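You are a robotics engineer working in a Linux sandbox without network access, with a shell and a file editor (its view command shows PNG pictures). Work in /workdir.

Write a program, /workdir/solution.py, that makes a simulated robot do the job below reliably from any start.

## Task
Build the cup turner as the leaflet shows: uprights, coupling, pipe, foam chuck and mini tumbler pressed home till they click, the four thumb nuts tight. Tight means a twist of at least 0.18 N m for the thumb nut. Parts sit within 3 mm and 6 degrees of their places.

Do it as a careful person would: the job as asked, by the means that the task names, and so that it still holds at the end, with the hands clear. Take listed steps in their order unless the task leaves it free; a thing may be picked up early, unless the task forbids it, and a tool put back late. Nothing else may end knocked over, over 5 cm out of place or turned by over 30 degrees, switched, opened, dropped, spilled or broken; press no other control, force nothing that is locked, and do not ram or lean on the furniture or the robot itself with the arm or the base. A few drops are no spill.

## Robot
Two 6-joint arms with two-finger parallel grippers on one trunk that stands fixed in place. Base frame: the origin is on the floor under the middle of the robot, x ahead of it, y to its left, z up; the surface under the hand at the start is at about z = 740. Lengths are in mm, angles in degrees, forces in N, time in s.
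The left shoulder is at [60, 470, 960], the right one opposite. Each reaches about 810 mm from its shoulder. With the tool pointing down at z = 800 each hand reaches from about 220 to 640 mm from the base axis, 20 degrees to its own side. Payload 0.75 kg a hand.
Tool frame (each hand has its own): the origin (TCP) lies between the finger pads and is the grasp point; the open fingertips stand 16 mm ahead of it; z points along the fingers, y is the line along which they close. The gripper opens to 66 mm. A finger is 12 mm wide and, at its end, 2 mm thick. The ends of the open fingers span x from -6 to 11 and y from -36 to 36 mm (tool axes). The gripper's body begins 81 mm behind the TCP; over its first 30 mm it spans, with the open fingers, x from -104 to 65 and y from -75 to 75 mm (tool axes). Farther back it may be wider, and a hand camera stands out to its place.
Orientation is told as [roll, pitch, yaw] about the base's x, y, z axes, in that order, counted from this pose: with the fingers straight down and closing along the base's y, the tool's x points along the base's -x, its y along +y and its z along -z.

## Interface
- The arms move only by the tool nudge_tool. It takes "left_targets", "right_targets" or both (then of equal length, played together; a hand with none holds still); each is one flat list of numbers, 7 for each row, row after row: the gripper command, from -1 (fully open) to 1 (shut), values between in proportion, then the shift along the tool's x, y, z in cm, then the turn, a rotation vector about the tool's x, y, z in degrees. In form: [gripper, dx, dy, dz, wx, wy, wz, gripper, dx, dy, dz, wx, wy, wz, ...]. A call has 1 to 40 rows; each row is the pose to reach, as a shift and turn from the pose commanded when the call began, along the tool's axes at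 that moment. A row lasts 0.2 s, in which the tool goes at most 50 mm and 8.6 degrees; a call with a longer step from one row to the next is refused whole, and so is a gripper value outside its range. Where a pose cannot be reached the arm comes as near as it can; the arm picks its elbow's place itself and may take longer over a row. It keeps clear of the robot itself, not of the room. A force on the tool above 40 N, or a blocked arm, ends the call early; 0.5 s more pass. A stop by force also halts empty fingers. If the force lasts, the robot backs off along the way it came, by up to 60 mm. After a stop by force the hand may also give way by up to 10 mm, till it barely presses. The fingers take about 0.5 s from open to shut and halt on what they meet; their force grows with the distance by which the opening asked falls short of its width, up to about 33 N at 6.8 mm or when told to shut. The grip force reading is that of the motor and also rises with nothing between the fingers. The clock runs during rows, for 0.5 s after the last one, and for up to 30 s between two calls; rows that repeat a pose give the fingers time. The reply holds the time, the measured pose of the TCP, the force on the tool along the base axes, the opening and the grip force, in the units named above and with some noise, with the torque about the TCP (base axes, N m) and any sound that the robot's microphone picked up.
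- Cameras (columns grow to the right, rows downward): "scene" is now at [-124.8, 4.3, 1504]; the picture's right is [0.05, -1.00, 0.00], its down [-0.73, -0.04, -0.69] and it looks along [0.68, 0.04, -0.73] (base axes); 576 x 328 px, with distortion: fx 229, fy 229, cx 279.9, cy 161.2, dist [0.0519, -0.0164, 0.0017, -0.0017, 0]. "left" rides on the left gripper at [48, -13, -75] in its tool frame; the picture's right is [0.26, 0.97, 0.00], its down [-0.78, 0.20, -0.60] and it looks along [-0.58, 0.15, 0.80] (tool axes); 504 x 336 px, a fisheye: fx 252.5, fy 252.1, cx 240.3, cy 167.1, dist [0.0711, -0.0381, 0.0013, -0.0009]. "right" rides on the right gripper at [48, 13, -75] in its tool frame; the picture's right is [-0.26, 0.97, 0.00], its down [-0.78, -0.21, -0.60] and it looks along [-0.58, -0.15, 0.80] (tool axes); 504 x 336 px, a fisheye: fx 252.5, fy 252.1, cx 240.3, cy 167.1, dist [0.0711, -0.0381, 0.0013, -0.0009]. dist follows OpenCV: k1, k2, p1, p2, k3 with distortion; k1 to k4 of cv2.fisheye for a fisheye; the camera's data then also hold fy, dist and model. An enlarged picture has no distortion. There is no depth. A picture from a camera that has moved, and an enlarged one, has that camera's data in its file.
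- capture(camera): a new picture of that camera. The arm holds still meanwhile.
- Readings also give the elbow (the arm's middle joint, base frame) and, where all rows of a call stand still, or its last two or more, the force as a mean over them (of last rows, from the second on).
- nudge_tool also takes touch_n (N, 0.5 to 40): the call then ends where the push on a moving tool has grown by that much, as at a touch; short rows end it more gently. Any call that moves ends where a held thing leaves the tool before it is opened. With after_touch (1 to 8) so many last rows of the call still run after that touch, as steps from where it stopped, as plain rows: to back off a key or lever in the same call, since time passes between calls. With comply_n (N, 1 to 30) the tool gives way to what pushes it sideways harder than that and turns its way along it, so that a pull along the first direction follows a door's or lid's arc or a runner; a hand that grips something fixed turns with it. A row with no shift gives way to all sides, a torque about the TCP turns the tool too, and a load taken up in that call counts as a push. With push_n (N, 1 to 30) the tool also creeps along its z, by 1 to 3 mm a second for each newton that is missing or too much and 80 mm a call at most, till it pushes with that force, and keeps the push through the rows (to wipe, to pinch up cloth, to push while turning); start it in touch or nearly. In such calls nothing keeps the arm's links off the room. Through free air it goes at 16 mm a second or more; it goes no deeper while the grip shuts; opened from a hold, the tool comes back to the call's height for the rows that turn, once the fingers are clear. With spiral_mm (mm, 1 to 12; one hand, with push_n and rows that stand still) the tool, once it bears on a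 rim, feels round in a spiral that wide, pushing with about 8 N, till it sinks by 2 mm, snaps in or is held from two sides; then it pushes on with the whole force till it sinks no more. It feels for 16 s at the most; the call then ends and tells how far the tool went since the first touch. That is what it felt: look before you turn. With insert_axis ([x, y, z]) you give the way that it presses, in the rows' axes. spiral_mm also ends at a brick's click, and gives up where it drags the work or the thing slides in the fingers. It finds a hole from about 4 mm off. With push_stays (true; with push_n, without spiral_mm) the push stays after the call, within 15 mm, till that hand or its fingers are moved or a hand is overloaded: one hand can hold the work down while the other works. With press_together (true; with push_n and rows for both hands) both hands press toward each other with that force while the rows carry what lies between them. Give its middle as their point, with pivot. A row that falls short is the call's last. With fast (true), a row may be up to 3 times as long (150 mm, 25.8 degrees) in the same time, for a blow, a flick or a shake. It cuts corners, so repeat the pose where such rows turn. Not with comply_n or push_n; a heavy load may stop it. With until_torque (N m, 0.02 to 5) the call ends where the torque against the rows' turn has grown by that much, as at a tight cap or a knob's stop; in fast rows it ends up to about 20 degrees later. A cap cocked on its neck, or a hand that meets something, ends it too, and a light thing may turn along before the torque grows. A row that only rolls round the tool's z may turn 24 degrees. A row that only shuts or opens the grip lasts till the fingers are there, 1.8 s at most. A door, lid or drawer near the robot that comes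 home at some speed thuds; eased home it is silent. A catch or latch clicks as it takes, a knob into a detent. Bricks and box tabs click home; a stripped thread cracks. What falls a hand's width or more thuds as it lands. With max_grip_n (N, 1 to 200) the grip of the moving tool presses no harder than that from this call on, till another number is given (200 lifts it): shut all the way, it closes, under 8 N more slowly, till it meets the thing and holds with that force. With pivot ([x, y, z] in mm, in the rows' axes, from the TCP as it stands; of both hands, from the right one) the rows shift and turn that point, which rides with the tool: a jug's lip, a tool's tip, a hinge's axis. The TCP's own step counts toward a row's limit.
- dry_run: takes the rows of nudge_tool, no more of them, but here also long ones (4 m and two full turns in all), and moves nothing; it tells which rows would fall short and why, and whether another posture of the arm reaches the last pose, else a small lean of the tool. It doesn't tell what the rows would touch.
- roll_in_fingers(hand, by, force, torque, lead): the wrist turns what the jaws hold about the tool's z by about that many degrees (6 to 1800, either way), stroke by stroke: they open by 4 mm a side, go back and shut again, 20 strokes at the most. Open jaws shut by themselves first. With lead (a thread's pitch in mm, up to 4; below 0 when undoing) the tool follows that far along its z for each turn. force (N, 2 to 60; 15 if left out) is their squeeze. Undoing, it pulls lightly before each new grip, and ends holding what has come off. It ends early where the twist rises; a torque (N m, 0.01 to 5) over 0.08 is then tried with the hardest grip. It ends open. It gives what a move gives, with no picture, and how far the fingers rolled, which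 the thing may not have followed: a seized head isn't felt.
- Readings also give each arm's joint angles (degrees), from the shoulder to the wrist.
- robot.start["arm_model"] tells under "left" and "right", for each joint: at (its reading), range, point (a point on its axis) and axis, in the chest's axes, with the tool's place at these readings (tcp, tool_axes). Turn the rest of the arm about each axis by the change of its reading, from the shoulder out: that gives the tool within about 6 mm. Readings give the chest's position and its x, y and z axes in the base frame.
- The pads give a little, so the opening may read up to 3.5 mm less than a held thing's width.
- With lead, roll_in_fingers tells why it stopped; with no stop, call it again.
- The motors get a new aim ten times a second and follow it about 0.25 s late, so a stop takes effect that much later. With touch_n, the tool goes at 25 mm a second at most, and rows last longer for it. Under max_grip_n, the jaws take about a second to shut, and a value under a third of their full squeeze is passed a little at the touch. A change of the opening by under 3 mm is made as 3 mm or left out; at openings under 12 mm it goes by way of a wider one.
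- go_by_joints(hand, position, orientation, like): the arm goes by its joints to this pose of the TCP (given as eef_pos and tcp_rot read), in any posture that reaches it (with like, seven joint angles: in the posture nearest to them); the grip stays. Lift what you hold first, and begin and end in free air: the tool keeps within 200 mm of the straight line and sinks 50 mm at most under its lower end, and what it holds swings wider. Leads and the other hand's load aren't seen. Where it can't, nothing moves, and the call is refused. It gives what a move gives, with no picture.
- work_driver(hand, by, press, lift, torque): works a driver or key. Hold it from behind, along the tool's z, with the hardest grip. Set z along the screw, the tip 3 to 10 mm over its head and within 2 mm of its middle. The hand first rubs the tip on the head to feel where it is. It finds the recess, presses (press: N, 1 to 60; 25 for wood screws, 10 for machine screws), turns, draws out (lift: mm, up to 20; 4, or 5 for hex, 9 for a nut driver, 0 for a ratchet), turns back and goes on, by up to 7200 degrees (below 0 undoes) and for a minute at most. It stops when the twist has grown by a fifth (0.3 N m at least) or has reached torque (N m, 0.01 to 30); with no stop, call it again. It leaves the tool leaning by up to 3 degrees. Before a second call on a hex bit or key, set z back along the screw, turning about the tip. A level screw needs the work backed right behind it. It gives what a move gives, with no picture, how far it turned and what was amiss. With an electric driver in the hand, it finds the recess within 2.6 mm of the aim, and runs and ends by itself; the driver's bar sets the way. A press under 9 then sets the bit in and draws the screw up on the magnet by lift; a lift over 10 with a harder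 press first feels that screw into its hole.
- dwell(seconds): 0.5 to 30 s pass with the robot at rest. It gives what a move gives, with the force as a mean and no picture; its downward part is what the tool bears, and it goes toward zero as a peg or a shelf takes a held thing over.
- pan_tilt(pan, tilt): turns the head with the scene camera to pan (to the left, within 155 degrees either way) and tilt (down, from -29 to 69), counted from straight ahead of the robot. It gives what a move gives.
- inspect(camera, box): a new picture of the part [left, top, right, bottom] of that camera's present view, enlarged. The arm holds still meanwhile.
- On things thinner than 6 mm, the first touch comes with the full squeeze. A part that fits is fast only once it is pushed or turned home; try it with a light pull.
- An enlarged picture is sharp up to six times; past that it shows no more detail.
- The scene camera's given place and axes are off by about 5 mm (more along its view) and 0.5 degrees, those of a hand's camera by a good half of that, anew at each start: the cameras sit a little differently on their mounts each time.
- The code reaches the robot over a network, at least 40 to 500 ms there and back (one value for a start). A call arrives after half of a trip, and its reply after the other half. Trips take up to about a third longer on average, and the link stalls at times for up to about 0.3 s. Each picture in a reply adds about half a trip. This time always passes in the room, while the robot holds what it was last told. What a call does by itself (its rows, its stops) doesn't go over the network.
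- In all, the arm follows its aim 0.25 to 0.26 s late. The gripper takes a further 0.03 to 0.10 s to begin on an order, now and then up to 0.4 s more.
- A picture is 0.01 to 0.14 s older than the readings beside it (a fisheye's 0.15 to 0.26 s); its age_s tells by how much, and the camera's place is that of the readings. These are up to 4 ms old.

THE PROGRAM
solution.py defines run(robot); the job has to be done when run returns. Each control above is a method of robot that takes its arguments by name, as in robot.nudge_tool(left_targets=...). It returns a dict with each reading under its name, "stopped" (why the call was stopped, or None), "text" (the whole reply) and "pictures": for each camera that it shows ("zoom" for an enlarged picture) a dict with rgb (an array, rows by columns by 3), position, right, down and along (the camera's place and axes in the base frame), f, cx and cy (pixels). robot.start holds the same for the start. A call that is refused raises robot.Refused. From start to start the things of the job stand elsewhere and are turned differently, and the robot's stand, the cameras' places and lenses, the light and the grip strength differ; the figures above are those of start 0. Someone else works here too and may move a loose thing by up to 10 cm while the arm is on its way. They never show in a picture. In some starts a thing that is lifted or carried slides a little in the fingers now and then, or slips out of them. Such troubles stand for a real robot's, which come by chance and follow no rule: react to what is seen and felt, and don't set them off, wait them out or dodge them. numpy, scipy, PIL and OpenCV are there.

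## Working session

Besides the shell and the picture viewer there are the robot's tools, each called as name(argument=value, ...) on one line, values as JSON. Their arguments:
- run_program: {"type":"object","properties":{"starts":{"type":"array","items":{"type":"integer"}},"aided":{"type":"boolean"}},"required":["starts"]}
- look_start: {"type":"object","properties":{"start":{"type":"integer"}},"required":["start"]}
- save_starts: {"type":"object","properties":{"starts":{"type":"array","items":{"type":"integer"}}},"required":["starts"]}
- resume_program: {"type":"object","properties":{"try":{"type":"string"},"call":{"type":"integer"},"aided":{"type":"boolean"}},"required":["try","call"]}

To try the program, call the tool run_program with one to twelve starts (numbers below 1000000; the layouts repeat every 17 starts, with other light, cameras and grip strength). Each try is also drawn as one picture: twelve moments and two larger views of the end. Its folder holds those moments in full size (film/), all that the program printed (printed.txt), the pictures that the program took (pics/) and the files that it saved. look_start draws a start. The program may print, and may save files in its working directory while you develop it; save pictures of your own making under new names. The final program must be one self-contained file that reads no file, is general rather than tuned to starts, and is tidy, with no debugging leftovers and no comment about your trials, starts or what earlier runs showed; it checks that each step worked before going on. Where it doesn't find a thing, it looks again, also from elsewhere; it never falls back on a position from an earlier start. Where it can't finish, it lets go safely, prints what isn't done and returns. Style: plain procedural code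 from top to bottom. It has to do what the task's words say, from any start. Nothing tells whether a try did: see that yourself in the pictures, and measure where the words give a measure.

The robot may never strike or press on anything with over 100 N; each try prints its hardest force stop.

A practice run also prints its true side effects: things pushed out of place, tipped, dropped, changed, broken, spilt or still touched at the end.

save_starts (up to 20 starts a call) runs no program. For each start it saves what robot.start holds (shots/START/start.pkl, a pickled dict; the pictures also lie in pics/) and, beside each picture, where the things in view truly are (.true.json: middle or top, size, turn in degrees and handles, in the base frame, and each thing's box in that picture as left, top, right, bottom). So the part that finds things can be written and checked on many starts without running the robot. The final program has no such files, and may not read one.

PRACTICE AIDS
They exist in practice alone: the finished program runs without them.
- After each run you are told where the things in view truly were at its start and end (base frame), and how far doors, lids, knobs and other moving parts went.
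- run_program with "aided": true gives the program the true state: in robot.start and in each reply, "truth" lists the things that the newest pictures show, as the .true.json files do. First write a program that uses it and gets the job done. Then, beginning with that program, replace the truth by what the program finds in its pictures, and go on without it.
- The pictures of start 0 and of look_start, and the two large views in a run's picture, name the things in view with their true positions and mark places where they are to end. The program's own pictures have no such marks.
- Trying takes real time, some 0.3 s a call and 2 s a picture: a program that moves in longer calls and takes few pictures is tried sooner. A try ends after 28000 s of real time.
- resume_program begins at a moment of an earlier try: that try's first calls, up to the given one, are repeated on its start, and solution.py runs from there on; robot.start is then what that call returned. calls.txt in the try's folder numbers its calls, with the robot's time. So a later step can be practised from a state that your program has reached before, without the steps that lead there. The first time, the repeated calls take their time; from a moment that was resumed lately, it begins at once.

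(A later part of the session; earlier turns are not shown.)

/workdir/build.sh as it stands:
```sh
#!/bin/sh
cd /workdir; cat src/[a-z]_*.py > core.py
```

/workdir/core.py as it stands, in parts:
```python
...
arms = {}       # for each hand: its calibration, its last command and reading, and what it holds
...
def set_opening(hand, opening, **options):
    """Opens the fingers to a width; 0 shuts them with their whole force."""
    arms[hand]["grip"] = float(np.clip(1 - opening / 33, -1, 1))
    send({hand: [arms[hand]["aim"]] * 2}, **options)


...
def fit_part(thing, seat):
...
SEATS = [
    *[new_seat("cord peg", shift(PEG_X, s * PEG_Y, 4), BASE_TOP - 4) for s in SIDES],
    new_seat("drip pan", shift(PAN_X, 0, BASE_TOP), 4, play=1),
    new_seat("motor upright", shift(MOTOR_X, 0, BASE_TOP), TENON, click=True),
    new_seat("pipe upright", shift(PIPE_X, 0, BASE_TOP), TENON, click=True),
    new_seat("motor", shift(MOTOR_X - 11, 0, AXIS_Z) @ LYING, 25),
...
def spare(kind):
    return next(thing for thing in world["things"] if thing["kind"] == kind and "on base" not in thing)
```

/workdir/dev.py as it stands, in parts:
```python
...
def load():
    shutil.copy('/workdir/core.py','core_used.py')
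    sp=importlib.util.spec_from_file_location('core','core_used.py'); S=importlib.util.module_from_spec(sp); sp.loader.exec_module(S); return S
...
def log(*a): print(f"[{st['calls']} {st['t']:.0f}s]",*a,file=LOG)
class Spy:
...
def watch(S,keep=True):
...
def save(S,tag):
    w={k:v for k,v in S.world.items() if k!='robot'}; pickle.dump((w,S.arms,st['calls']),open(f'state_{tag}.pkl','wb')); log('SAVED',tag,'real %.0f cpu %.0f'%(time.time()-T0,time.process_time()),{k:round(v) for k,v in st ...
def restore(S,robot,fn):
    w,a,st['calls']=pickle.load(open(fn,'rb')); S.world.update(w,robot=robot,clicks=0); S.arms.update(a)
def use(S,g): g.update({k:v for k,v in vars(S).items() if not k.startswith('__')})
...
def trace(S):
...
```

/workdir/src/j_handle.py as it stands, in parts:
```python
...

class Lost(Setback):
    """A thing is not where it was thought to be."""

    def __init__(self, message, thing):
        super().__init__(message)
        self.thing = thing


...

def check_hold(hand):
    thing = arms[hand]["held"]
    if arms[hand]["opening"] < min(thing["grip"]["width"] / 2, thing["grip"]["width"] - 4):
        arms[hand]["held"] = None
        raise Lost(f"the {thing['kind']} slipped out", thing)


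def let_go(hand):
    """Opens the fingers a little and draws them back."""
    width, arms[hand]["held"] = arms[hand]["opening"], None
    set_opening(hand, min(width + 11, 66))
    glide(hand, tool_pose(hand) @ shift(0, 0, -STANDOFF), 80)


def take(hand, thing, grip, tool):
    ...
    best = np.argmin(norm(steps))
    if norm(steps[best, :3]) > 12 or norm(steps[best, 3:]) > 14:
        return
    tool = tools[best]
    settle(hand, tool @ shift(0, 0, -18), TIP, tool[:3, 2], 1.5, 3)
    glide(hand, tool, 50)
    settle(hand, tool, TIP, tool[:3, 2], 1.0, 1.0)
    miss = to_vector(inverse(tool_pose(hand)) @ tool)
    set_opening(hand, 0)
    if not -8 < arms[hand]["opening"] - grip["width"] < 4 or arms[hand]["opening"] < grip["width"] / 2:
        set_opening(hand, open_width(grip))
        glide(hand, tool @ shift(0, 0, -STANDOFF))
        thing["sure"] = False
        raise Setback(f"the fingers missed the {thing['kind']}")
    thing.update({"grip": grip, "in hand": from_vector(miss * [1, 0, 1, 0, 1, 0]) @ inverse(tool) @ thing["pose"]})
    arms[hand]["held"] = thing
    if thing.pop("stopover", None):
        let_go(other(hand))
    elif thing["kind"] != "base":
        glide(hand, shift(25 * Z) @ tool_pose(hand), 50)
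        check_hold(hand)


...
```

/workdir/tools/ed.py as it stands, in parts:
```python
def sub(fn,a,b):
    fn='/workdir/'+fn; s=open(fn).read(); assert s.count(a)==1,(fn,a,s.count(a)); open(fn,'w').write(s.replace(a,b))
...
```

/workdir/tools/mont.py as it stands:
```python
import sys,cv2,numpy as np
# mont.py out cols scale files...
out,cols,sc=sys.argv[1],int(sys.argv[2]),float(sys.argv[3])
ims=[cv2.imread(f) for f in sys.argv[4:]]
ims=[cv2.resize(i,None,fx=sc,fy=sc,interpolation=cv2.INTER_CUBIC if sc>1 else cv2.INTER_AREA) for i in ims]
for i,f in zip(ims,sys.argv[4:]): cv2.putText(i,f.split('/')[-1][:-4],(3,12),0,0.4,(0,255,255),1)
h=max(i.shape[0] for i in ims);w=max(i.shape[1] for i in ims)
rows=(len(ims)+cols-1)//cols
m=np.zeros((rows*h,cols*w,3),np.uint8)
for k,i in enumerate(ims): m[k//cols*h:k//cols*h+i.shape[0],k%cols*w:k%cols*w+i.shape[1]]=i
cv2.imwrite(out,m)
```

```bash
cd /workdir; cat runs/029_start0/log.txt | cut -c1-230
```

```text
[521 0s] ===== 13 pipe clamp
[521 0s] PLAN pipe clamp left w 20 firm here tcp [404.5 427.  778.3] z [-0.0, 0.0, -1.0] x [-1.0, -0.03, 0.0] 0.2s
[524 1166s]   #1 pipe clamp left sc 0.91 su 5 [-2.8 -1.   2.3  0.3  0.1  0.1] 0.2s
[525 1168s]   settle 1 [ 0.4  0.9  0.3  0.2 -0.  -0.1]
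[526 1171s]   settle 0 [-0.3 -0.5  0.4  0.1  0.2  0.1]
[527 1172s]   shut tcp [402.2 425.8 781.1] F [ 0.4  0.3 -0.1] M [0.04, 0.13, 0.06] w 18.8 g 33.0
[528 1175s] PLAN pipe clamp left w 20 firm seat tcp [330.3 105.7 872.1] z [-0.0, -0.0, -1.0] x [-1.0, -0.01, 0.0] 0.2s
[530 1179s]   #2 base+ left sc 0.56 su 1 [ 0.   0.3  0.5  0.3  0.2 -0.2] 0.5s
[531 1179s]   #3 base+ scene sc 0.63 su 0 [ 0.2  0.5 -0.   0.2  0.2 -0. ] 0.6s
[531 1179s]   #5 pipe clamp left+scene sc 0.65 su 1 [-0.2  0.1  0.   0.6 -0.2  0.3] 0.5s
[533 1186s]   settle 2 [ 0.3 -0.3 -1.2 -0.1 -0.4  0.1]
[534 1186s]   #6 base+ left sc 0.59 su 2 [ 1.2 -0.2  0.1 -0.1  0.4  0.1] 0.4s
[535 1186s]   #7 base+ scene sc 0.60 su 1 [-0.4  0.8 -0.2  0.2  0.2 -0.1] 0.4s
[535 1186s]   #9 pipe clamp left+scene sc 0.61 su 1 [ 0.   0.2  0.2  0.4  0.4 -0.4] 0.4s
[539 1195s]   settle 4 [-0.7  0.2 -0.3  0.6  0.1 -0. ]
[540 1195s]   #10 base+ left sc 0.59 su 0 [ 0.   0.1  0.1  0.2  0.2 -0. ] 0.5s
[541 1195s]   #11 base+ scene sc 0.61 su 0 [-0.1  0.5 -0.2  0.2  0.1 -0. ] 0.5s
[541 1195s]   #13 pipe clamp left+scene sc 0.66 su 2 [-0.  -0.3  0.2 -0.7  0.3  0.3] 0.5s
[542 1200s]   push n2 f0 miss [-0.2 -0.6  1.  -0.1 -0.3  0.1] tcp [330.6 105.3 908.3] F [ 0.8 -0.2  2.9]
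[543 1201s]   push n2 f0 miss [ 1.  -0.6  0.7 -0.2 -0.1  0.1] tcp [331.8 105.4 904. ] F [ 0.2 -1.3  1.4]
[544 1203s]   push n3 f0 miss [ 0.3  0.1 -0.2  0.1 -0.2 -0.1] tcp [331.1 106.  893.9] F [ 0.2 -0.5  1.7]
[545 1205s]   push n3 f0 miss [ 1.  -0.3  0.6 -0.2 -0.3  0.1] tcp [331.7 105.7 884.4] F [ 1.3 -2.   1.5]
[546 1207s]   push n3 f0 miss [ 0.5 -0.2  1.2 -0.3 -0.1 -0.3] tcp [331.2 105.9 875.6] F [ 0.6 -0.8  1.8]
[547 1209s]   push n3 f0 miss [ 0.5 -0.5  3.1 -0.4 -0.3 -0.2] tcp [331.1 105.7 871.9] F [ 2.1 -0.4 10.5]
[548 1210s]   push n2 f0 miss [ 0.7 -0.5  3.1 -0.3 -0.2  0.1] tcp [331.3 105.7 871.9] F [-2.7  4.1  2.4]
[549 1212s]   push n1 f4 miss [ 0.7 -0.5  2.5 -0.2 -0.1  0.1] tcp [331.4 105.6 871.9] F [-2.6  5.2  5. ]
[550 1213s]   push n1 f8 miss [ 0.9 -0.6  2.3 -0.1 -0.3  0. ] tcp [331.5 105.5 871.7] F [ 0.6 -1.1 17.5]
[550 1213s]   work_in left 0.7 tcp [331.5 105.5 871.7] F [ 0.6 -1.1 17.5] M [0.2, 0.31, 0.1] w 18.8 g 33.7
[554 1218s]   #14 base+ left sc 0.58 su 1 [ 0.2 -0.4  0.7  0.2  0.2 -0. ] 0.4s
[554 1218s]   #15 pipe clamp left sc 0.71 su 1 [ 0.5 -0.1 -0.8 -0.2 -0.9 -0.5] 0.2s
[554 1218s]   check_seat True [ 0.2  0.7  0.   0.9 -0.2 -0.5]
[554 1218s] SAVED 13 real 266 cpu 8 {'real_nudge_tool': 61, 'n_nudge_tool': 25, 'real_inspect': 16, 'n_inspect': 8}
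[554 1218s] ===== 14 washer
[554 1218s] PLAN washer left w 16.4 firm here tcp [313.1 388.6 772.3] z [-0.0, 0.0, -1.0] x [-0.97, 0.23, 0.0] 0.4s
[556 1224s]   #16 washer left sc 0.43 su 1 [-1.8 -1.9  0.4  0.2 -0.7  0. ] 0.2s
[556 1224s]   #17 search washer left sc 0.41 su 7 [309.4 387.  756.9] up [0.2, 0.01, 0.98] 0.1s
[558 1229s]   settle 2 [ 0.1 -0.2  0.5 -0.   0.   0.1]
[559 1231s]   settle 0 [-0.5 -0.   0.6  0.1 -0.  -0.2]
[560 1233s]   shut tcp [311.  386.4 773.5] F [-2.   0.7  0.1] M [-0.01, 0.0, -0.01] w 15.2 g 33.0
[561 1235s] PLAN washer left w 16.4 firm seat tcp [370.5 106.  882.1] z [-0.0, 0.0, -1.0] x [-1.0, -0.01, 0.0] 0.4s
[563 1240s]   #18 base+ left sc 0.66 su 4 [ 0.4 -0.1  0.9  0.4  0.6  0.1] 0.4s
[563 1240s]   #19 washer left sc 0.57 su 3 [0.6 0.4 0.  0.1 2.  0. ] 0.1s
[563 1240s]   #20 washer left sc 0.58 su 1 [-0.6 -0.1  2.6 -0.   4.8  0. ] 0.2s
[567 1248s]   settle 4 [ 0.4  0.4  0.3 -0.1  0.1  0. ]
[568 1248s]   #21 base+ left sc 0.66 su 3 [ 1.1 -0.9  0.7  0.4  0.5  0. ] 0.4s
[568 1248s]   #22 washer left sc 0.56 su 0 [-0.1  0.   0.1  0.2  0.1 -0. ] 0.1s
[568 1248s]   #23 washer left sc 0.59 su 1 [-0.5 -0.2  1.   0.   1.1 -0. ] 0.1s
[569 1251s]   push n2 f0 miss [0.7 0.4 0.2 0.1 0.1 0.3] tcp [371.  105.7 893. ] F [ 0.4 -0.2  5.9]
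[570 1253s]   push n2 f0 miss [ 0.4  0.2 -0.7  0.  -0.1  0.1] tcp [370.6 105.7 887.3] F [ 0.5 -1.2  2.5]
[571 1254s]   push n3 f0 miss [ 0.9  0.5  1.2  0.  -0.1  0. ] tcp [371.1 106.  880. ] F [-0.1  0.1 10.2]
[571 1254s]   work_in left 2.2 tcp [371.1 106.  880. ] F [-0.1  0.1 10.2] M [0.13, 0.22, 0.01] w 15.2 g 33.1
[575 1260s]   #24 base+ left sc 0.67 su 4 [ 0.5 -0.4  0.5  0.4  0.6  0. ] 0.4s
[575 1260s]   #25 washer left sc 0.66 su 2 [-0.5  0.3  1.7 -1.2  1.   0.1] 0.1s
[575 1260s]   check_seat True [-0.4 -0.5  0.  -1.2 -0.9 -0. ]
[575 1260s] SAVED 14 real 318 cpu 12 {'real_nudge_tool': 103, 'n_nudge_tool': 42, 'real_inspect': 22, 'n_inspect': 12}
[575 1260s] ===== 15 washer
[575 1260s] PLAN washer left w 16.4 firm here tcp [314.  333.6 772.2] z [-0.0, 0.0, -1.0] x [-0.88, 0.48, 0.0] 0.3s
[577 1266s]   #26 washer left sc 0.48 su 1 [-0.8 -1.7  0.3 -0.3 -0.8  0.1] 0.2s
[578 1269s]   settle 1 [ 0.8  0.1  1.1  0.  -0.3  0.3]
[581 1274s]   settle 2 [ 0.5 -0.2 -0.2 -0.1 -0.4  0.1]
[582 1276s]   shut tcp [313.7 332.  772.5] F [-0.3  0.5 -0.1] M [0.03, 0.08, -0.01] w 15.8 g 33.0
[583 1278s] PLAN washer left w 16.4 firm seat tcp [291.6 103.3 881.7] z [-0.01, 0.0, -1.0] x [-0.87, 0.49, 0.01] 0.4s
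[585 1282s]   #27 base+ left sc 0.65 su 3 [ 1.1 -0.7  0.5  0.1  0.6 -0.2] 0.3s
[585 1282s]   #28 washer left sc 0.51 su 1 [0.4 0.1 0.  0.6 1.2 0. ] 0.1s
[585 1282s]   #29 washer left sc 0.53 su 0 [-0.5  0.2  1.9  1.8  3.2 -0. ] 0.1s
[588 1289s]   settle 3 [-0.1  0.1  0.6 -0.   0.2 -0.1]
[589 1289s]   #30 base+ left sc 0.58 su 2 [ 0.6  0.2  1.2 -0.1  0.3 -0.1] 0.3s
[589 1289s]   #31 washer left sc 0.52 su 0 [ 0.   0.1 -0.1  0.4  0.4 -0. ] 0.1s
[589 1289s]   #32 washer left sc 0.52 su 0 [-0.   0.1  0.   0.5  0.6 -0. ] 0.1s
[590 1292s]   push n2 f0 miss [ 0.1 -0.7  0.9 -0.3  0.1 -0. ] tcp [290.7 103.6 893.7] F [ 2.4 -4.7 -0.9]
[591 1293s]   push n2 f0 miss [ 0.1 -0.4  0.  -0.2 -0.1 -0. ] tcp [290.6 103.9 888.7] F [ 2.1 -2.3  3. ]
[592 1295s]   push n3 f0 miss [ 0.4 -0.4  1.1 -0.1 -0.1  0. ] tcp [290.8 103.9 880.4] F [ 0.6 -1.2  8.4]
[592 1295s]   work_in left 2.1 tcp [290.8 103.9 880.4] F [ 0.6 -1.2  8.4] M [0.21, 0.14, 0.02] w 15.8 g 32.9
[596 1300s]   #33 base+ left sc 0.57 su 2 [0.5 0.5 0.3 0.1 0.5 0. ] 0.4s
[596 1300s]   #34 washer left sc 0.57 su 0 [-0.2 -0.  -0.8 -0.2  0.6  0. ] 0.1s
[596 1300s]   check_seat True [ 0.  -0.2  0.  -0.6 -0.2  0. ]
[596 1300s] SAVED 15 real 377 cpu 15 {'real_nudge_tool': 152, 'n_nudge_tool': 59, 'real_inspect': 29, 'n_inspect': 16}
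[596 1300s] ===== 16 thumb nut
[596 1300s] PLAN thumb nut right w 27 firm here tcp [ 309.1 -128.9  761.1] z [-0.08, -0.15, -0.99] x [-1.0, 0.07, 0.07] 1.9s
[599 1310s]   #35 thumb nut right sc 0.49 su 1 [ 1.4  0.2 -1.5 -0.1 -0.6 -1. ] 0.2s
[600 1314s]   settle 1 [-0.9 -0.6 -0.3 -0.1  0.1  0.1]
[602 1318s]   settle 1 [-1.   0.3  0.1 -0.  -0.1  0.1]
[603 1319s]   shut tcp [ 309.5 -128.1  760. ] F [-1.5 -1.9 -0.1] M [0.13, -0.08, -0.01] w 26.1 g 33.3
[604 1321s] PLAN thumb nut right w 27 firm stop tcp [275.6 -42.  784.7] z [0.0, -0.0, -1.0] x [-1.0, -0.0, -0.0] 2.3s
[606 1326s]   #36 thumb nut right sc 0.37 su 4 [-0.2 -0.2  2.1 -0.2 -0.2  0.8] 0.2s
[606 1326s]   #37 thumb nut right sc 0.48 su 5 [ 0.2 -0.4  2.1 -0.9 -7.8  0.7] 0.2s
[607 1329s]   settle 1 [-0.7 -0.1  0.5 -0.2  0.1  0. ]
[610 1335s] PLAN thumb nut left w 27 firm here tcp [276.1 -42.6 781.1] z [-0.0, -0.01, -1.0] x [-1.0, 0.0, 0.0] 0.4s
[613 1344s]   #38 thumb nut left sc 0.70 su 1 [ 0.6 -2.  -1.1  0.5 -0.1 -0.2] 0.2s
[615 1348s]   settle 2 [ 0.2 -0.5 -0.1 -0.3  0.1  0. ]
[617 1352s]   settle 1 [ 0.2 -0.2  0.3 -0.1 -0.1  0.3]
[618 1354s]   shut tcp [276.6 -45.1 780.5] F [ 0.9 -2.8 -0.3] M [0.13, 0.04, 0.0] w 26.1 g 32.8
[619 1356s] PLAN thumb nut left w 27 firm seat tcp [368.8 106.5 893.2] z [-0.01, 0.0, -1.0] x [-0.86, -0.51, 0.01] 0.6s
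[621 1360s]   #39 base+ left sc 0.53 su 2 [ 0.7  0.1 -1.2  0.2  0.3  0.2] 0.4s
[621 1360s]   #40 thumb nut left sc 0.53 su 5 [ 0.2  0.7  1.3  0.1  0.  -0.3] 0.1s
[621 1360s]   #41 thumb nut left sc 0.53 su 4 [ 0.2  0.7  1.3  0.1  0.  -0.3] 0.2s
[622 1363s]   settle 1 [-0.   0.4 -0.8  0.1  0.1  0.1]
[623 1363s]   #42 base+ left sc 0.56 su 1 [ 0.6 -0.1 -1.1  0.2  0.3 -0. ] 0.4s
[623 1363s]   #43 thumb nut left sc 0.50 su 0 [ 0.   0.  -0.1  0.1  0.1  0. ] 0.1s
[623 1363s]   #44 thumb nut left sc 0.50 su 0 [ 0.   0.  -0.1  0.1  0.1  0. ] 0.2s
[624 1366s]   push n2 f0 miss [ 0.2  0.5 -0.7  0.1 -0.1  0.1] tcp [368.6 106.7 896.5] F [ 1.  -0.3  2.5]
[625 1368s]   push n2 f0 miss [ 0.5  0.3 -0.4  0.  -0.   0. ] tcp [368.9 106.6 891.1] F [ 1.2 -0.5  7. ]
[626 1370s]   push n2 f0 miss [ 0.7  0.2  3.3 -0.1 -0.2 -0.1] tcp [369.1 106.5 891. ] F [ 2.8 -0.6 14.3]
[627 1371s]   push n1 f4 miss [ 0.7  0.2  2.5 -0.3 -0.4  0.2] tcp [369.  106.6 891. ] F [ 3.1 -0.8 14.7]
[628 1373s]   push n1 f8 miss [ 0.6  0.2  2.6 -0.2 -0.3  0.2] tcp [368.9 106.6 891.1] F [-1.9  4.8  7.7]
[628 1373s]   work_in left 4.3 tcp [368.9 106.6 891.1] F [-1.9  4.8  7.7] M [-0.28, -0.09, 0.05] w 26.1 g 33.4
[630 1378s]   roll 231 False j5 149.6 dq -0.5 twist -0.03 w 26.1 [367.3 106.5 890.3]
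[632 1387s]   roll 300 False j5 149.4 dq -0.7 twist 0.03 w 26.1 [367.6 106.9 890.2]
[634 1396s]   roll 299 False j5 148.6 dq -0.7 twist -0.02 w 26.1 [368.4 107.7 890.7]
[636 1404s]   roll 300 False j5 148.8 dq -0.6 twist -0.00 w 26.1 [368.6 107.6 891.4]
[638 1413s]   roll 300 False j5 148.6 dq -1.0 twist 0.02 w 26.1 [367.7 107.3 892.1]
[640 1422s]   roll 300 False j5 148.6 dq -0.7 twist -0.01 w 26.1 [368.6 106.9 892.3]
[642 1430s]   roll 300 False j5 148.8 dq -0.6 twist -0.02 w 26.1 [368.5 107.  892.3]
[644 1438s]   >> nudge_tool stopped in row 10 (left hand): the torque grew by the amount asked; the commanded pose is now the measured one ['stopped in row 10 (left hand): the torque grew by the amount asked; the commanded pose is
[644 1438s]   roll 300 True j5 -11.8 dq 0.0 twist 0.12 w 26.1 [369.7 107.1 892.1]
[645 1439s]   roll 10 False j5 -4.7 dq -2.9 twist -0.27 w 26.1 [369.8 107.1 892.1]
[646 1441s]   roll 6 False j5 0.9 dq -3.2 twist -0.35 w 26.1 [368.9 107.  892.3]
[649 1445s]   #45 base+ left sc 0.58 su 2 [ 1.  -0.4  0.1  0.4  0.3 -0.3] 0.3s
[649 1445s]   #46 thumb nut left sc 0.67 su 8 [  1.3  -0.1  -4.4  -0.5   0.4 -21.3] 0.2s
[649 1445s]   check_seat True [ 0.3 -1.3  0.   0.2  0.5 -0. ]
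[649 1445s] SAVED 16 real 599 cpu 24 {'real_nudge_tool': 355, 'n_nudge_tool': 106, 'real_inspect': 39, 'n_inspect': 22}
[649 1445s] ===== 17 thumb nut
[649 1445s] PLAN thumb nut right w 31  here tcp [ 356.4 -392.3  765.2] z [-0.07, 0.31, -0.95] x [-0.1, 0.94, 0.32] 7.0s
[652 1461s]   #47 thumb nut right sc 0.29 su 0 [ 0.5 -0.3 -1.6  0.3  0.5 -0.3] 0.2s
[652 1461s]   #48 search thumb nut right sc 0.43 su 1 [ 356.5 -391.   752.1] up [-0.12, 0.99, -0.03] 0.6s
[653 1465s]   settle 1 [-0.4 -1.3  0.2  0.   0.1  0.1]
[655 1468s]   settle 1 [ 0.2  0.6 -0.5 -0.4 -0.1 -0.4]
[656 1470s]   shut tcp [ 355.6 -392.4  763.6] F [ 0.4 -0.1 -0.4] M [0.01, -0.06, -0.03] w 29.7 g 33.4
[657 1473s] PLAN thumb nut right w 31  stop tcp [284.3 -45.4 780.2] z [-0.67, 0.39, -0.63] x [-0.55, 0.32, 0.77] 6.9s
[659 1484s]   #49 thumb nut right sc 0.15 su 2 [-0.5  0.3 -0.1  1.3  2.   0.3] 0.2s
[659 1484s]   #50 thumb nut right sc 0.26 su 3 [  2.8  -1.6   0.3  -6.  -10.4  -0.1] 0.3s
[661 1489s]   settle 2 [-0.1  0.9  0.5  0.   0.2  0.5]
[664 1495s] PLAN thumb nut left w 27 firm here tcp [266.6 -34.7 779.3] z [0.7, -0.41, -0.59] x [0.19, -0.69, 0.7] 0.4s
[666 1507s]   >> nudge_tool None ["left hand out of reach, approached as far as the arm can: row 32 (row 32: the arm would meet the robot's body; short by 19.0 mm and 5.0 degrees)"]
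[667 1507s]   #51 thumb nut left sc 0.39 su 11 [ 2.9 -7.9 -0.1 -1.7  4.8  1.7] 0.2s
[667 1507s]   #52 search thumb nut left sc 0.59 su 2 [282.5 -50.2 763.9] up [-0.02, 0.02, -1.0] 0.8s
[667 1507s] Traceback (most recent call last):
  File "solution.py", line 7, in run
    seat=SEATS[k]; log('=====',k,seat['kind']); S.fit_part(spare(seat['kind']),seat); dev.save(S,k)
                                                ~~~~~~~~~~^^^^^^^^^^^^^^^^^^^^^^^^^^
  File "/workdir/runs/029_start0/core_used.py", line 1757, in fit_part
    hand, tool = bring(thing, {"pose": shift(-seat["short"] * seat_way(seat)) @ seat_pose(seat), "way out": way_out, "hands": HANDS})
                 ~~~~~^^^^^^^^^^^^^^^^^^^^^^^^^^^^^^^^^^^^^^^^^^^^^^^^^^^^^^^^^^^^^^^^^^^^^^^^^^^^^^^^^^^^^^^^^^^^^^^^^^^^^^^^^^^^^^^
  File "/workdir/runs/029_start0/core_used.py", line 1508, in bring
    hand, grip, place, tool = plan(thing, seat)
                              ~~~~^^^^^^^^^^^^^
  File "/workdir/dev.py", line 68, in plan
    t=time.process_time(); r=pl(th,seat); h,g,p,T=r
                             ~~^^^^^^^^^
  File "/workdir/runs/029_start0/core_used.py", line 1386, in plan
    raise Setback(f"no grip on the {thing['kind']} leads to its place")
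core.Setback: no grip on the thumb nut leads to its place

[667 1507s] SAVED fail real 685 cpu 50 {'real_nudge_tool': 410, 'n_nudge_tool': 121, 'real_inspect': 44, 'n_inspect': 25}
```

```bash
cd /workdir/runs/029_start0; python ../../tools/mont.py /tmp/m.jpg 3 1 ov/047.jpg ov/048.jpg ov/049.jpg ov/050.jpg ov/051.jpg ov/052.jpg; ls
```

```text
__pycache__
calls.txt
core_used.py
film
film.png
log.txt
ov
pics
printed.txt
solution.py
state_13.pkl
state_14.pkl
state_15.pkl
state_16.pkl
state_fail.pkl
```

View /tmp/m.jpg

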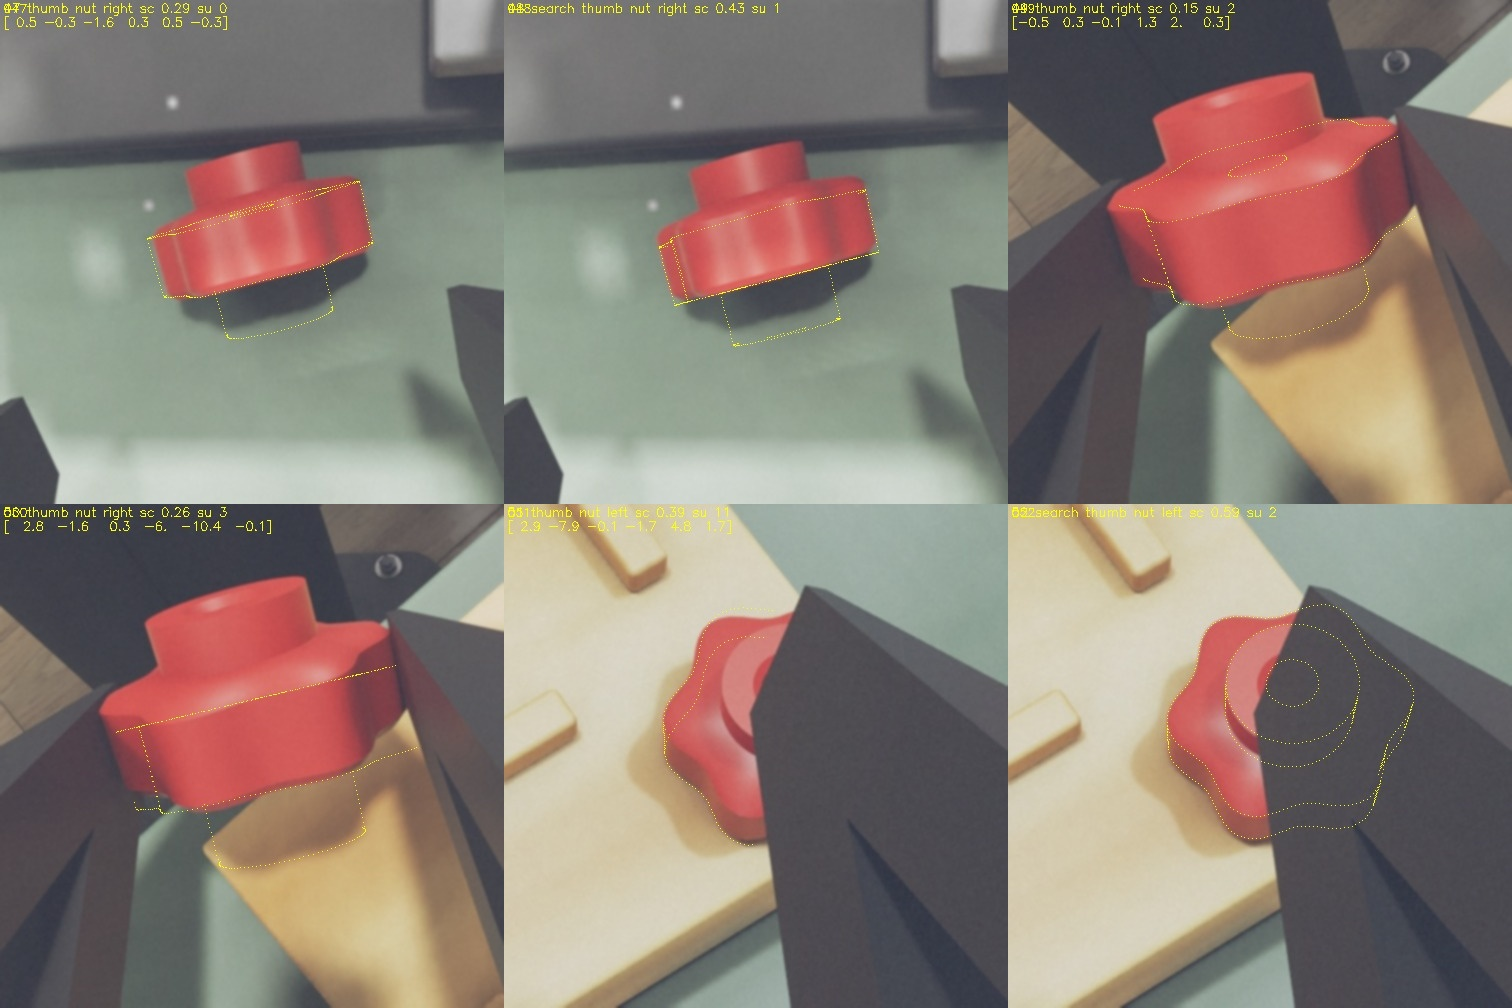

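```bash
cd /workdir; cat > solution.py <<'EOF'
import sys; sys.path.insert(0,'/workdir')
import dev,pickle,traceback; from dev import log,np
def run(robot):
    S=dev.load(); dev.watch(S); dev.trace(S); robot=dev.Spy(robot); dev.restore(S,robot,'/workdir/runs/029_start0/state_16.pkl'); dev.use(S,globals())
    try:
        for k in range(18,20):
            seat=SEATS[k]; log('=====',k,seat['kind']); S.fit_part(spare(seat['kind']),seat); dev.save(S,k)
    except Exception: log(traceback.format_exc()); dev.save(S,'fail')
EOF
ls runs/029_start0/film
```

```text
00_1030s.png
01_1085s.png
02_1085s.png
03_1142s.png
04_1203s.png
05_1269s.png
06_1269s.png
07_1340s.png
08_1413s.png
09_1489s.png
10_1489s.png
11_1508s.png
```

resume_program(try="runs/029_start0", call=128)

```text
start 0: the program ran to its end; ended at 295 s after 12 calls; force stops 1, the hardest at 40 N; side effects: none; picture: runs/030_start0/film.png
truly, at the start (base frame, mm): turner base middle [481.0, 73.0, 753.0], turned -114.0 degrees; motor clamp middle [390.0, 530.0, 764.0], turned -31.0 degrees; thick washer middle [308.0, 497.0, 760.0], turned 91.0 degrees; thick washer middle [309.0, 443.0, 760.0], turned 91.0 degrees; pipe clamp middle [401.0, 426.0, 760.0], turned -89.0 degrees; thick washer middle [310.0, 389.0, 760.0], turned 91.0 degrees; thick washer middle [311.0, 335.0, 760.0], turned 91.0 degrees; gear motor middle [523.0, 351.0, 777.0], turned -180.0 degrees; drip pan middle [406.0, -212.0, 758.0], turned -95.0 degrees; cord peg middle [396.0, -317.0, 786.0], turned 85.0 degrees; cord peg middle [393.0, -353.0, 786.0], turned 85.0 degrees; motor upright middle [520.0, 500.0, 823.0], turned -89.0 degrees; thumb nut middle [340.0, -174.0, 762.0], turned 85.0 degrees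; thumb nut middle [306.0, -130.0, 749.0], turned 86.0 degrees; pipe upright middle [521.0, 428.0, 816.0], turned -89.0 degrees; thumb nut middle [330.0, -282.0, 762.0], turned 85.0 degrees
truly, at the end (base frame, mm): turner base middle [328.0, 98.0, 753.0], turned -90.0 degrees; motor clamp middle [390.0, 530.0, 764.0], turned -31.0 degrees; thick washer middle [308.0, 497.0, 760.0], turned 91.0 degrees; thick washer middle [309.0, 443.0, 760.0], turned 91.0 degrees; pipe clamp middle [401.0, 426.0, 760.0], turned -89.0 degrees; thick washer middle [310.0, 389.0, 760.0], turned 91.0 degrees; thick washer middle [311.0, 335.0, 760.0], turned 91.0 degrees; gear motor middle [523.0, 351.0, 777.0], turned -180.0 degrees; drip pan middle [406.0, -212.0, 758.0], turned -95.0 degrees; cord peg middle [396.0, -317.0, 786.0], turned 85.0 degrees; cord peg middle [393.0, -353.0, 786.0], turned 85.0 degrees; motor upright middle [520.0, 500.0, 823.0], turned -89.0 degrees; thumb nut middle [339.0, -174.0, 762.0], turned 85.0 degrees; thumb nut middle [306.0, -130.0, 749.0], turned 86.0 degrees; pipe upright middle [521.0, 428.0, 816.0], turned -89.0 degrees; thumb nut middle [329.0, -282.0, 762.0], turned 85.0 degrees
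```

```bash
cd /workdir; head -3 runs/029_start0/calls.txt | cut -c1-200; tail -3 runs/029_start0/calls.txt | cut -c1-200; cat runs/030_start0/log.txt | cut -c1-230
```

```text
1 2.9 s nudge_tool
2 6.4 s nudge_tool
3 8.1 s nudge_tool
665 1499.5 s nudge_tool
666 1507.2 s nudge_tool
667 1507.7 s inspect
[649 0s] ===== 18 foam chuck
[649 0s] PLAN foam chuck right w 44 firm here tcp [ 499.5 -194.1  783.4] z [0.0, 0.0, -1.0] x [-0.08, -1.0, -0.0] 0.5s
[652 277s]   #1 foam chuck right sc 0.70 su 5 [-1.3  0.5  2.4 -0.5 -0.2 -0.1] 0.1s
[654 282s]   settle 2 [ 1.1 -1.  -0.1  0.1  0.2 -0.1]
[658 289s]   settle 3 [-0.2 -0.3  0.2  0.2  0.1 -0.1]
[659 291s]   shut tcp [ 498.4 -194.   786.3] F [-0.5  0.3 -0.1] M [0.04, -0.03, -0.02] w 24.8 g 31.9
[661 295s] Traceback (most recent call last):
  File "solution.py", line 7, in run
    seat=SEATS[k]; log('=====',k,seat['kind']); S.fit_part(spare(seat['kind']),seat); dev.save(S,k)
                                                ~~~~~~~~~~^^^^^^^^^^^^^^^^^^^^^^^^^^
  File "/workdir/runs/030_start0/core_used.py", line 1757, in fit_part
    hand, tool = bring(thing, {"pose": shift(-seat["short"] * seat_way(seat)) @ seat_pose(seat), "way out": way_out, "hands": HANDS})
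                 ~~~~~^^^^^^^^^^^^^^^^^^^^^^^^^^^^^^^^^^^^^^^^^^^^^^^^^^^^^^^^^^^^^^^^^^^^^^^^^^^^^^^^^^^^^^^^^^^^^^^^^^^^^^^^^^^^^^^
  File "/workdir/runs/030_start0/core_used.py", line 1516, in bring
    take(hand, thing, grip, tool)
    ~~~~^^^^^^^^^^^^^^^^^^^^^^^^^
  File "/workdir/runs/030_start0/core_used.py", line 1478, in take
    raise Setback(f"the fingers missed the {thing['kind']}")
core.Setback: the fingers missed the foam chuck

[661 295s] SAVED fail real 234 cpu 2 {'real_nudge_tool': 20, 'n_nudge_tool': 11, 'real_inspect': 2, 'n_inspect': 1}
```

```bash
cd /workdir; ls /tmp/ed.py || cp tools/ed.py /tmp/ed.py; cat /tmp/ed.py; cat > /tmp/e1.py <<'EOF'
from ed import *
sub('src/j_handle.py','''    set_opening(hand, 0)
    if not -8 < arms[hand]["opening"] - grip["width"] < 4 or arms[hand]["opening"] < grip["width"] / 2:''','''    set_opening(hand, SOFT_GRIPS.get(thing["kind"], 0))
    if not holds(hand, thing["kind"], grip):''')
sub('src/j_handle.py','''def check_hold(hand):
    thing = arms[hand]["held"]
    if arms[hand]["opening"] < min(thing["grip"]["width"] / 2, thing["grip"]["width"] - 4):''','''def holds(hand, kind, grip):
    """Whether the shut fingers stand as far apart as the grip should keep them."""
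    return max(grip["width"] / 2, SOFT_GRIPS.get(kind, 0) + 1.5) < arms[hand]["opening"] < grip["width"] + 4


def check_hold(hand):
    thing = arms[hand]["held"]
    if not holds(hand, thing["kind"], thing["grip"]):''')
sub('src/j_handle.py','''    width, arms[hand]["held"] = arms[hand]["opening"], None
    set_opening(hand, min(width + 11, 66))''','''    width, arms[hand]["held"] = arms[hand]["gripped"], None
    set_opening(hand, min(width + 10, 66))''')
sub('src/j_handle.py','''    arms[hand]["held"] = thing
''','''    arms[hand].update(held=thing, gripped=grip["width"])
''')
sub('src/j_handle.py','''class Lost(''','''SOFT_GRIPS = {"foam chuck": 27.0}       # the opening to ask for, where the full squeeze would flatten a thing


class Lost(''')
EOF
cd /workdir; PYTHONPATH=/tmp python /tmp/e1.py; ./build.sh
```

```text
/tmp/ed.py
def sub(fn,a,b):
    fn='/workdir/'+fn; s=open(fn).read(); assert s.count(a)==1,(fn,a,s.count(a)); open(fn,'w').write(s.replace(a,b))
def cut(fn,a,b,new):
    """replace from marker a up to (not including) marker b (None = end)"""
    fn='/workdir/'+fn; s=open(fn).read(); i=s.index(a); j=len(s) if b is None else s.index(b,i+1); open(fn,'w').write(s[:i]+new+s[j:])
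```

resume_program(try="runs/029_start0", call=649)

```text
start 0: the program ran to its end; ended at 1594 s after 73 calls; force stops 0; side effects: none; picture: runs/031_start0/film.png
truly, at the start (base frame, mm): turner base middle [481.0, 73.0, 753.0], turned -114.0 degrees; motor clamp middle [390.0, 530.0, 764.0], turned -31.0 degrees; thick washer middle [308.0, 497.0, 760.0], turned 91.0 degrees; thick washer middle [309.0, 443.0, 760.0], turned 91.0 degrees; pipe clamp middle [401.0, 426.0, 760.0], turned -89.0 degrees; thick washer middle [310.0, 389.0, 760.0], turned 91.0 degrees; thick washer middle [311.0, 335.0, 760.0], turned 91.0 degrees; gear motor middle [523.0, 351.0, 777.0], turned -180.0 degrees; drip pan middle [406.0, -212.0, 758.0], turned -95.0 degrees; cord peg middle [396.0, -317.0, 786.0], turned 85.0 degrees; cord peg middle [393.0, -353.0, 786.0], turned 85.0 degrees; motor upright middle [520.0, 500.0, 823.0], turned -89.0 degrees; thumb nut middle [340.0, -174.0, 762.0], turned 85.0 degrees; thumb nut middle [306.0, -130.0, 749.0], turned 86.0 degrees; pipe upright middle [521.0, 428.0, 816.0], turned -89.0 degrees; thumb nut middle [330.0, -282.0, 762.0], turned 85.0 degrees
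truly, at the end (base frame, mm): turner base middle [328.0, 101.0, 753.0], turned -90.0 degrees; motor clamp middle [327.0, 226.0, 859.0], turned -90.0 degrees; thick washer middle [367.0, 226.0, 879.0], turned 91.0 degrees; thick washer middle [289.0, 226.0, 879.0], turned 94.0 degrees; pipe clamp middle [327.0, 109.0, 852.0], turned -90.0 degrees; thick washer middle [367.0, 109.0, 865.0], turned 107.0 degrees; thick washer middle [288.0, 109.0, 865.0], turned 89.0 degrees; gear motor middle [328.0, 217.0, 841.0], turned -2.0 degrees; drip pan middle [405.0, -212.0, 758.0], turned -95.0 degrees; cord peg middle [396.0, -318.0, 786.0], turned 85.0 degrees; cord peg middle [393.0, -353.0, 786.0], turned 85.0 degrees; motor upright middle [328.0, 226.0, 820.0], turned -90.0 degrees; thumb nut middle [288.0, 226.0, 888.0], turned 36.0 degrees; thumb nut middle [368.0, 109.0, 874.0], turned 99.0 degrees; pipe upright middle [328.0, 109.0, 813.0], turned -90.0 degrees; thumb nut middle [368.0, 226.0, 888.0], turned 122.0 degrees
```

```bash
cd /workdir; cat runs/031_start0/log.txt | cut -c1-230
```

```text
[649 0s] ===== 18 foam chuck
[649 0s] PLAN foam chuck right w 44 firm here tcp [ 499.5 -194.1  783.4] z [0.0, 0.0, -1.0] x [-0.08, -1.0, -0.0] 0.6s
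[652 1455s]   #1 foam chuck right sc 0.67 su 2 [-1.7  0.4  1.6 -0.5  0.2 -0.1] 0.1s
[653 1458s]   settle 1 [-0.3 -0.5 -2.5 -0.2  0.1 -0. ]
[657 1465s]   settle 3 [-0.2 -0.1  0.6  0.1 -0.4  0.3]
[659 1469s] PLAN foam chuck right w 44 firm seat tcp [329.4  15.3 850. ] z [-0.0, 0.01, -1.0] x [0.01, -1.0, -0.01] 0.6s
[664 1482s]   hold_down tcp [330.7 221.9 893.8] F [ 1.5 -0.6 25. ] M [0.11, 0.33, 0.05] w 2.3 g 0.3
[665 1482s]   #2 base+ right sc 0.64 su 1 [ 1.   1.8 -0.3  0.1  0.1 -0.1] 0.3s
[665 1482s]   #3 foam chuck right sc 0.55 su 1 [ 0.2 -0.3  0.7  0.  -0.1 -0.2] 0.1s
[665 1482s]   #4 foam chuck right sc 0.68 su 1 [-0.3 -0.6  1.7  0.2 -0.1 -0.2] 0.2s
[667 1487s]   settle 2 [-0.6  1.1  0.   0.1  0.3  0.2]
[668 1487s]   #5 base+ right sc 0.61 su 0 [ 0.2 -0.  -0.3  0.1  0.1  0. ] 0.4s
[668 1487s]   #6 foam chuck right sc 0.63 su 0 [-0. -0.  0.  0.  0.  0.] 0.1s
[669 1490s]   push n2 f0 miss [ 0.7 -1.5 -0.4 -0.3  0.   0.2] tcp [331.2 -14.6 848. ] F [ -4.1 -10.    2.4] help [330.6 222.  893.8] [-0.4  1.2 18.9]
[670 1492s]   push n2 f0 miss [ 1.  -4.2 -0.8 -0.8  0.3 -0.1] tcp [331.4 -13.7 847.8] F [ -4.9 -11.5   5. ] help [330.7 222.1 893.8] [-0.3 -0.2 20. ]
[671 1495s]   push n13 f4 miss [-2.2  3.1  1.4  0.6 -0.   0. ] tcp [328.2  -9.8 849.5] F [ 6.2  7.1 -3. ] help [330.8 221.7 893.8] [-0.2  4.1 27.1]
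[672 1497s]   push n2 f4 miss [-1.6  2.7  1.3  0.4 -0.2  0.2] tcp [328.7  -4.5 849.4] F [-2.8 -7.9  1.1] help [330.7 221.7 893.8] [ 0.7  3.1 25. ]
[673 1499s]   push n3 f4 miss [-0.4  0.1  0.7 -0.  -0.2  0.1] tcp [329.9   5.6 849. ] F [ -4.  -10.3   1.5] help [330.8 221.8 893.8] [ 1.   3.3 26.9]
[674 1501s]   push n3 f4 miss [ 0.9 -2.8  0.6 -0.6  0.2 -0.1] tcp [331.1  12.9 849.1] F [ -6.5 -17.1   3.2] help [330.8 222.  893.7] [ 0.7  4.  25.2]
[675 1502s]   >> nudge_tool None ['heard: snap']
[675 1502s]   push n3 f4 miss [ 1.1 -8.5  0.1 -1.5  0.6  0. ] tcp [331.4  14.5 848.9] F [ -9.  -28.6   5.5] help [330.9 222.2 893.7] [ 0.6  5.4 26. ]
[675 1502s]   work_in left 5.1 tcp [331.4  14.5 848.9] F [ -9.  -28.6   5.5] M [-0.01, 0.0, 0.15] w 43.9 g 33.2
[679 1508s]   #7 base+ right sc 0.60 su 1 [ 0.7  0.3  0.4  0.1  0.4 -0. ] 0.4s
[679 1508s]   #8 foam chuck right sc 0.65 su 6 [ 0.3 -5.7  0.7 -0.1 -0.1  0.2] 0.1s
[679 1508s]   check_seat False [-0.6  0.2  5.7 -0.2 -0.1  0. ]
[680 1511s] SAVED 18 real 634 cpu 6 {'real_nudge_tool': 178, 'n_nudge_tool': 27, 'real_inspect': 12, 'n_inspect': 4}
[680 1511s] ===== 19 tumbler
[680 1511s] PLAN tumbler right w 52 firm here tcp [ 487.7 -329.8  787.4] z [0.0, 0.0, -1.0] x [-0.09, -1.0, -0.0] 1.1s
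[683 1519s]   #9 tumbler right sc 0.50 su 3 [-2.9  1.   1.3 -0.7 -0.1  0.1] 0.2s
[685 1524s]   settle 2 [ 1.   0.1 -1.5  0.2 -0.2 -0.2]
[688 1529s]   settle 2 [ 0.1 -0.7 -0.9 -0.1  0.1  0.2]
[689 1531s]   shut tcp [ 485.  -329.6  788.2] F [ 0.7  0.3 -0.3] M [-0.04, 0.03, -0.01] w 53.1 g 33.0
[690 1533s] PLAN tumbler right w 52 firm seat tcp [328.4  17.  849.1] z [0.25, 0.0, -0.97] x [0.0, -1.0, -0.0] 1.4s
[695 1548s]   hold_down tcp [333.4 225.4 893.7] F [ 0.6  0.6 19.4] M [-0.12, 0.11, 0.09] w 2.0 g 0.1
[696 1548s]   #10 base+ right sc 0.45 su 0 [-0.4 -0.2 -0.6 -0.1 -0.1 -0.1] 0.3s
[697 1548s]   #11 base+ scene sc 0.50 su 1 [-0.9 -1.  -0.2  0.1  0.1  0.1] 0.3s
[697 1548s]   #13 tumbler right+scene sc 0.48 su 5 [-0.   2.6 -0.7 -0.2  0.1 -0.1] 0.3s
[697 1548s]   #15 tumbler right+scene sc 0.46 su 2 [-0.5  2.6  0.5 -0.5  0.1  0.3] 0.4s
[702 1559s]   settle 4 [-0.9  0.6  0.7 -0.2 -0.1  0.1]
[703 1559s]   #16 base+ right sc 0.47 su 0 [ 0.2 -0.1 -0.2 -0.1  0.2  0. ] 0.4s
[704 1559s]   #17 base+ scene sc 0.52 su 1 [-0.8 -0.8 -0.3  0.2  0.1  0. ] 0.3s
[704 1559s]   #19 tumbler right+scene sc 0.52 su 1 [ 0.  -0.5  0.6 -0.1  0.  -0.4] 0.3s
[704 1559s]   #21 tumbler right+scene sc 0.53 su 1 [-0.2 -0.4  1.9 -0.3 -0.1 -0.1] 0.4s
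[705 1564s]   push n2 f0 miss [-0.2 -0.1 -1.3 -0.  -0.  -0.2] tcp [327.5 -57.8 847.5] F [-1.4 -6.1  0.4] help [333.3 225.4 893.7] [ 2.1  0.3 21.6]
[706 1566s]   push n2 f0 miss [-0.6  0.7 -1.2 -0.  -0.1  0.1] tcp [327.4 -52.1 847.6] F [-1.2 -5.9  0.7] help [333.3 225.3 893.7] [ 1.6 -0.1 21.6]
[707 1568s]   push n3 f0 miss [-0.9 -0.2 -1.1 -0.1 -0.1  0.2] tcp [327.1 -42.2 847.8] F [-1.7 -6.1 -0.7] help [333.2 225.3 893.7] [ 0.7 -0.7 21.3]
[708 1570s]   push n3 f0 miss [-0.6  0.6 -1.1 -0.  -0.1  0.2] tcp [327.3 -31.6 847.7] F [-2.6 -6.   0.2] help [333.2 225.3 893.7] [ 1.6  0.1 21.3]
[709 1571s]   push n3 f0 miss [-0.6  0.3 -1.  -0.  -0.1  0.2] tcp [327.3 -21.3 847.7] F [-1.6 -6.8  0.2] help [333.2 225.4 893.7] [ 1.1  0.2 21.5]
[710 1573s]   push n3 f0 miss [-0.6  1.1 -1.  -0.  -0.1  0.1] tcp [327.2 -10.2 847.8] F [-1.4 -6.4  0.4] help [333.2 225.4 893.7] [ 0.7  0.1 21.5]
[711 1575s]   push n3 f0 miss [-0.2  0.2 -1.2 -0.1 -0.1  0.1] tcp [327.6  -0.  847.6] F [-3.2 -6.5  1.4] help [333.2 225.4 893.7] [ 1.3 -0.6 20.4]
[712 1577s]   push n3 f0 miss [ 0.5 -2.1 -1.6 -0.5 -0.1 -0.1] tcp [328.1   8.  847.5] F [ -2.9 -13.8   2.4] help [333.3 225.5 893.7] [ 1.   0.9 20.6]
[713 1579s]   push n3 f0 miss [ 2.  -9.4 -3.9 -1.7  0.3 -0.4] tcp [329.3   8.8 846.5] F [ -8.8 -24.5   6. ] help [333.4 225.8 893.6] [ 1.1  1.1 20.5]
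[714 1580s]   push n2 f4 miss [ 0.7 -2.8 -2.8 -0.4 -0.1 -0.3] tcp [328.1   8.3 846.2] F [ 4.   0.4 -1.1] help [333.3 225.4 893.7] [ 0.9  4.1 22.5]
[715 1582s]   push n2 f8 miss [ 0.6 -2.3 -2.2 -0.3 -0.1 -0.3] tcp [328.    8.5 846.8] F [ -1.8 -15.9  -0.9] help [333.3 225.4 893.7] [ 1.   6.1 23.9]
[716 1584s]   push n2 f12 miss [ 0.5 -2.1 -2.3 -0.4 -0.1 -0.1] tcp [328.1   8.9 846.7] F [ -2.9 -25.4   3.1] help [333.4 225.4 893.7] [ 1.2  9.4 23.2]
[717 1585s]   >> nudge_tool None ['heard: snap']
[717 1585s]   push n2 f16 miss [ 0.9 -0.9 -2.  -0.4 -0.1 -0. ] tcp [328.6  10.5 847.1] F [ -2.5 -27.7   2.5] help [333.5 225.4 893.6] [ 1.9 13.5 25.4]
[717 1585s]   work_in left 5.0 tcp [328.6  10.5 847.1] F [ -2.5 -27.7   2.5] M [0.01, -0.04, -0.06] w 53.1 g 33.3
[721 1591s]   #22 base+ right sc 0.52 su 0 [-0.6  0.2 -0.1  0.1  0.   0.1] 0.3s
[721 1591s]   #23 tumbler right sc 0.36 su 6 [ 0.7 -5.6  0.1 -1.1 -0.2 -0.5] 0.2s
[721 1591s]   check_seat False [ 0.9  0.8  5.6  0.2 -1.2  0. ]
[722 1594s] SAVED 19 real 902 cpu 14 {'real_nudge_tool': 416, 'n_nudge_tool': 63, 'real_inspect': 34, 'n_inspect': 10}
```

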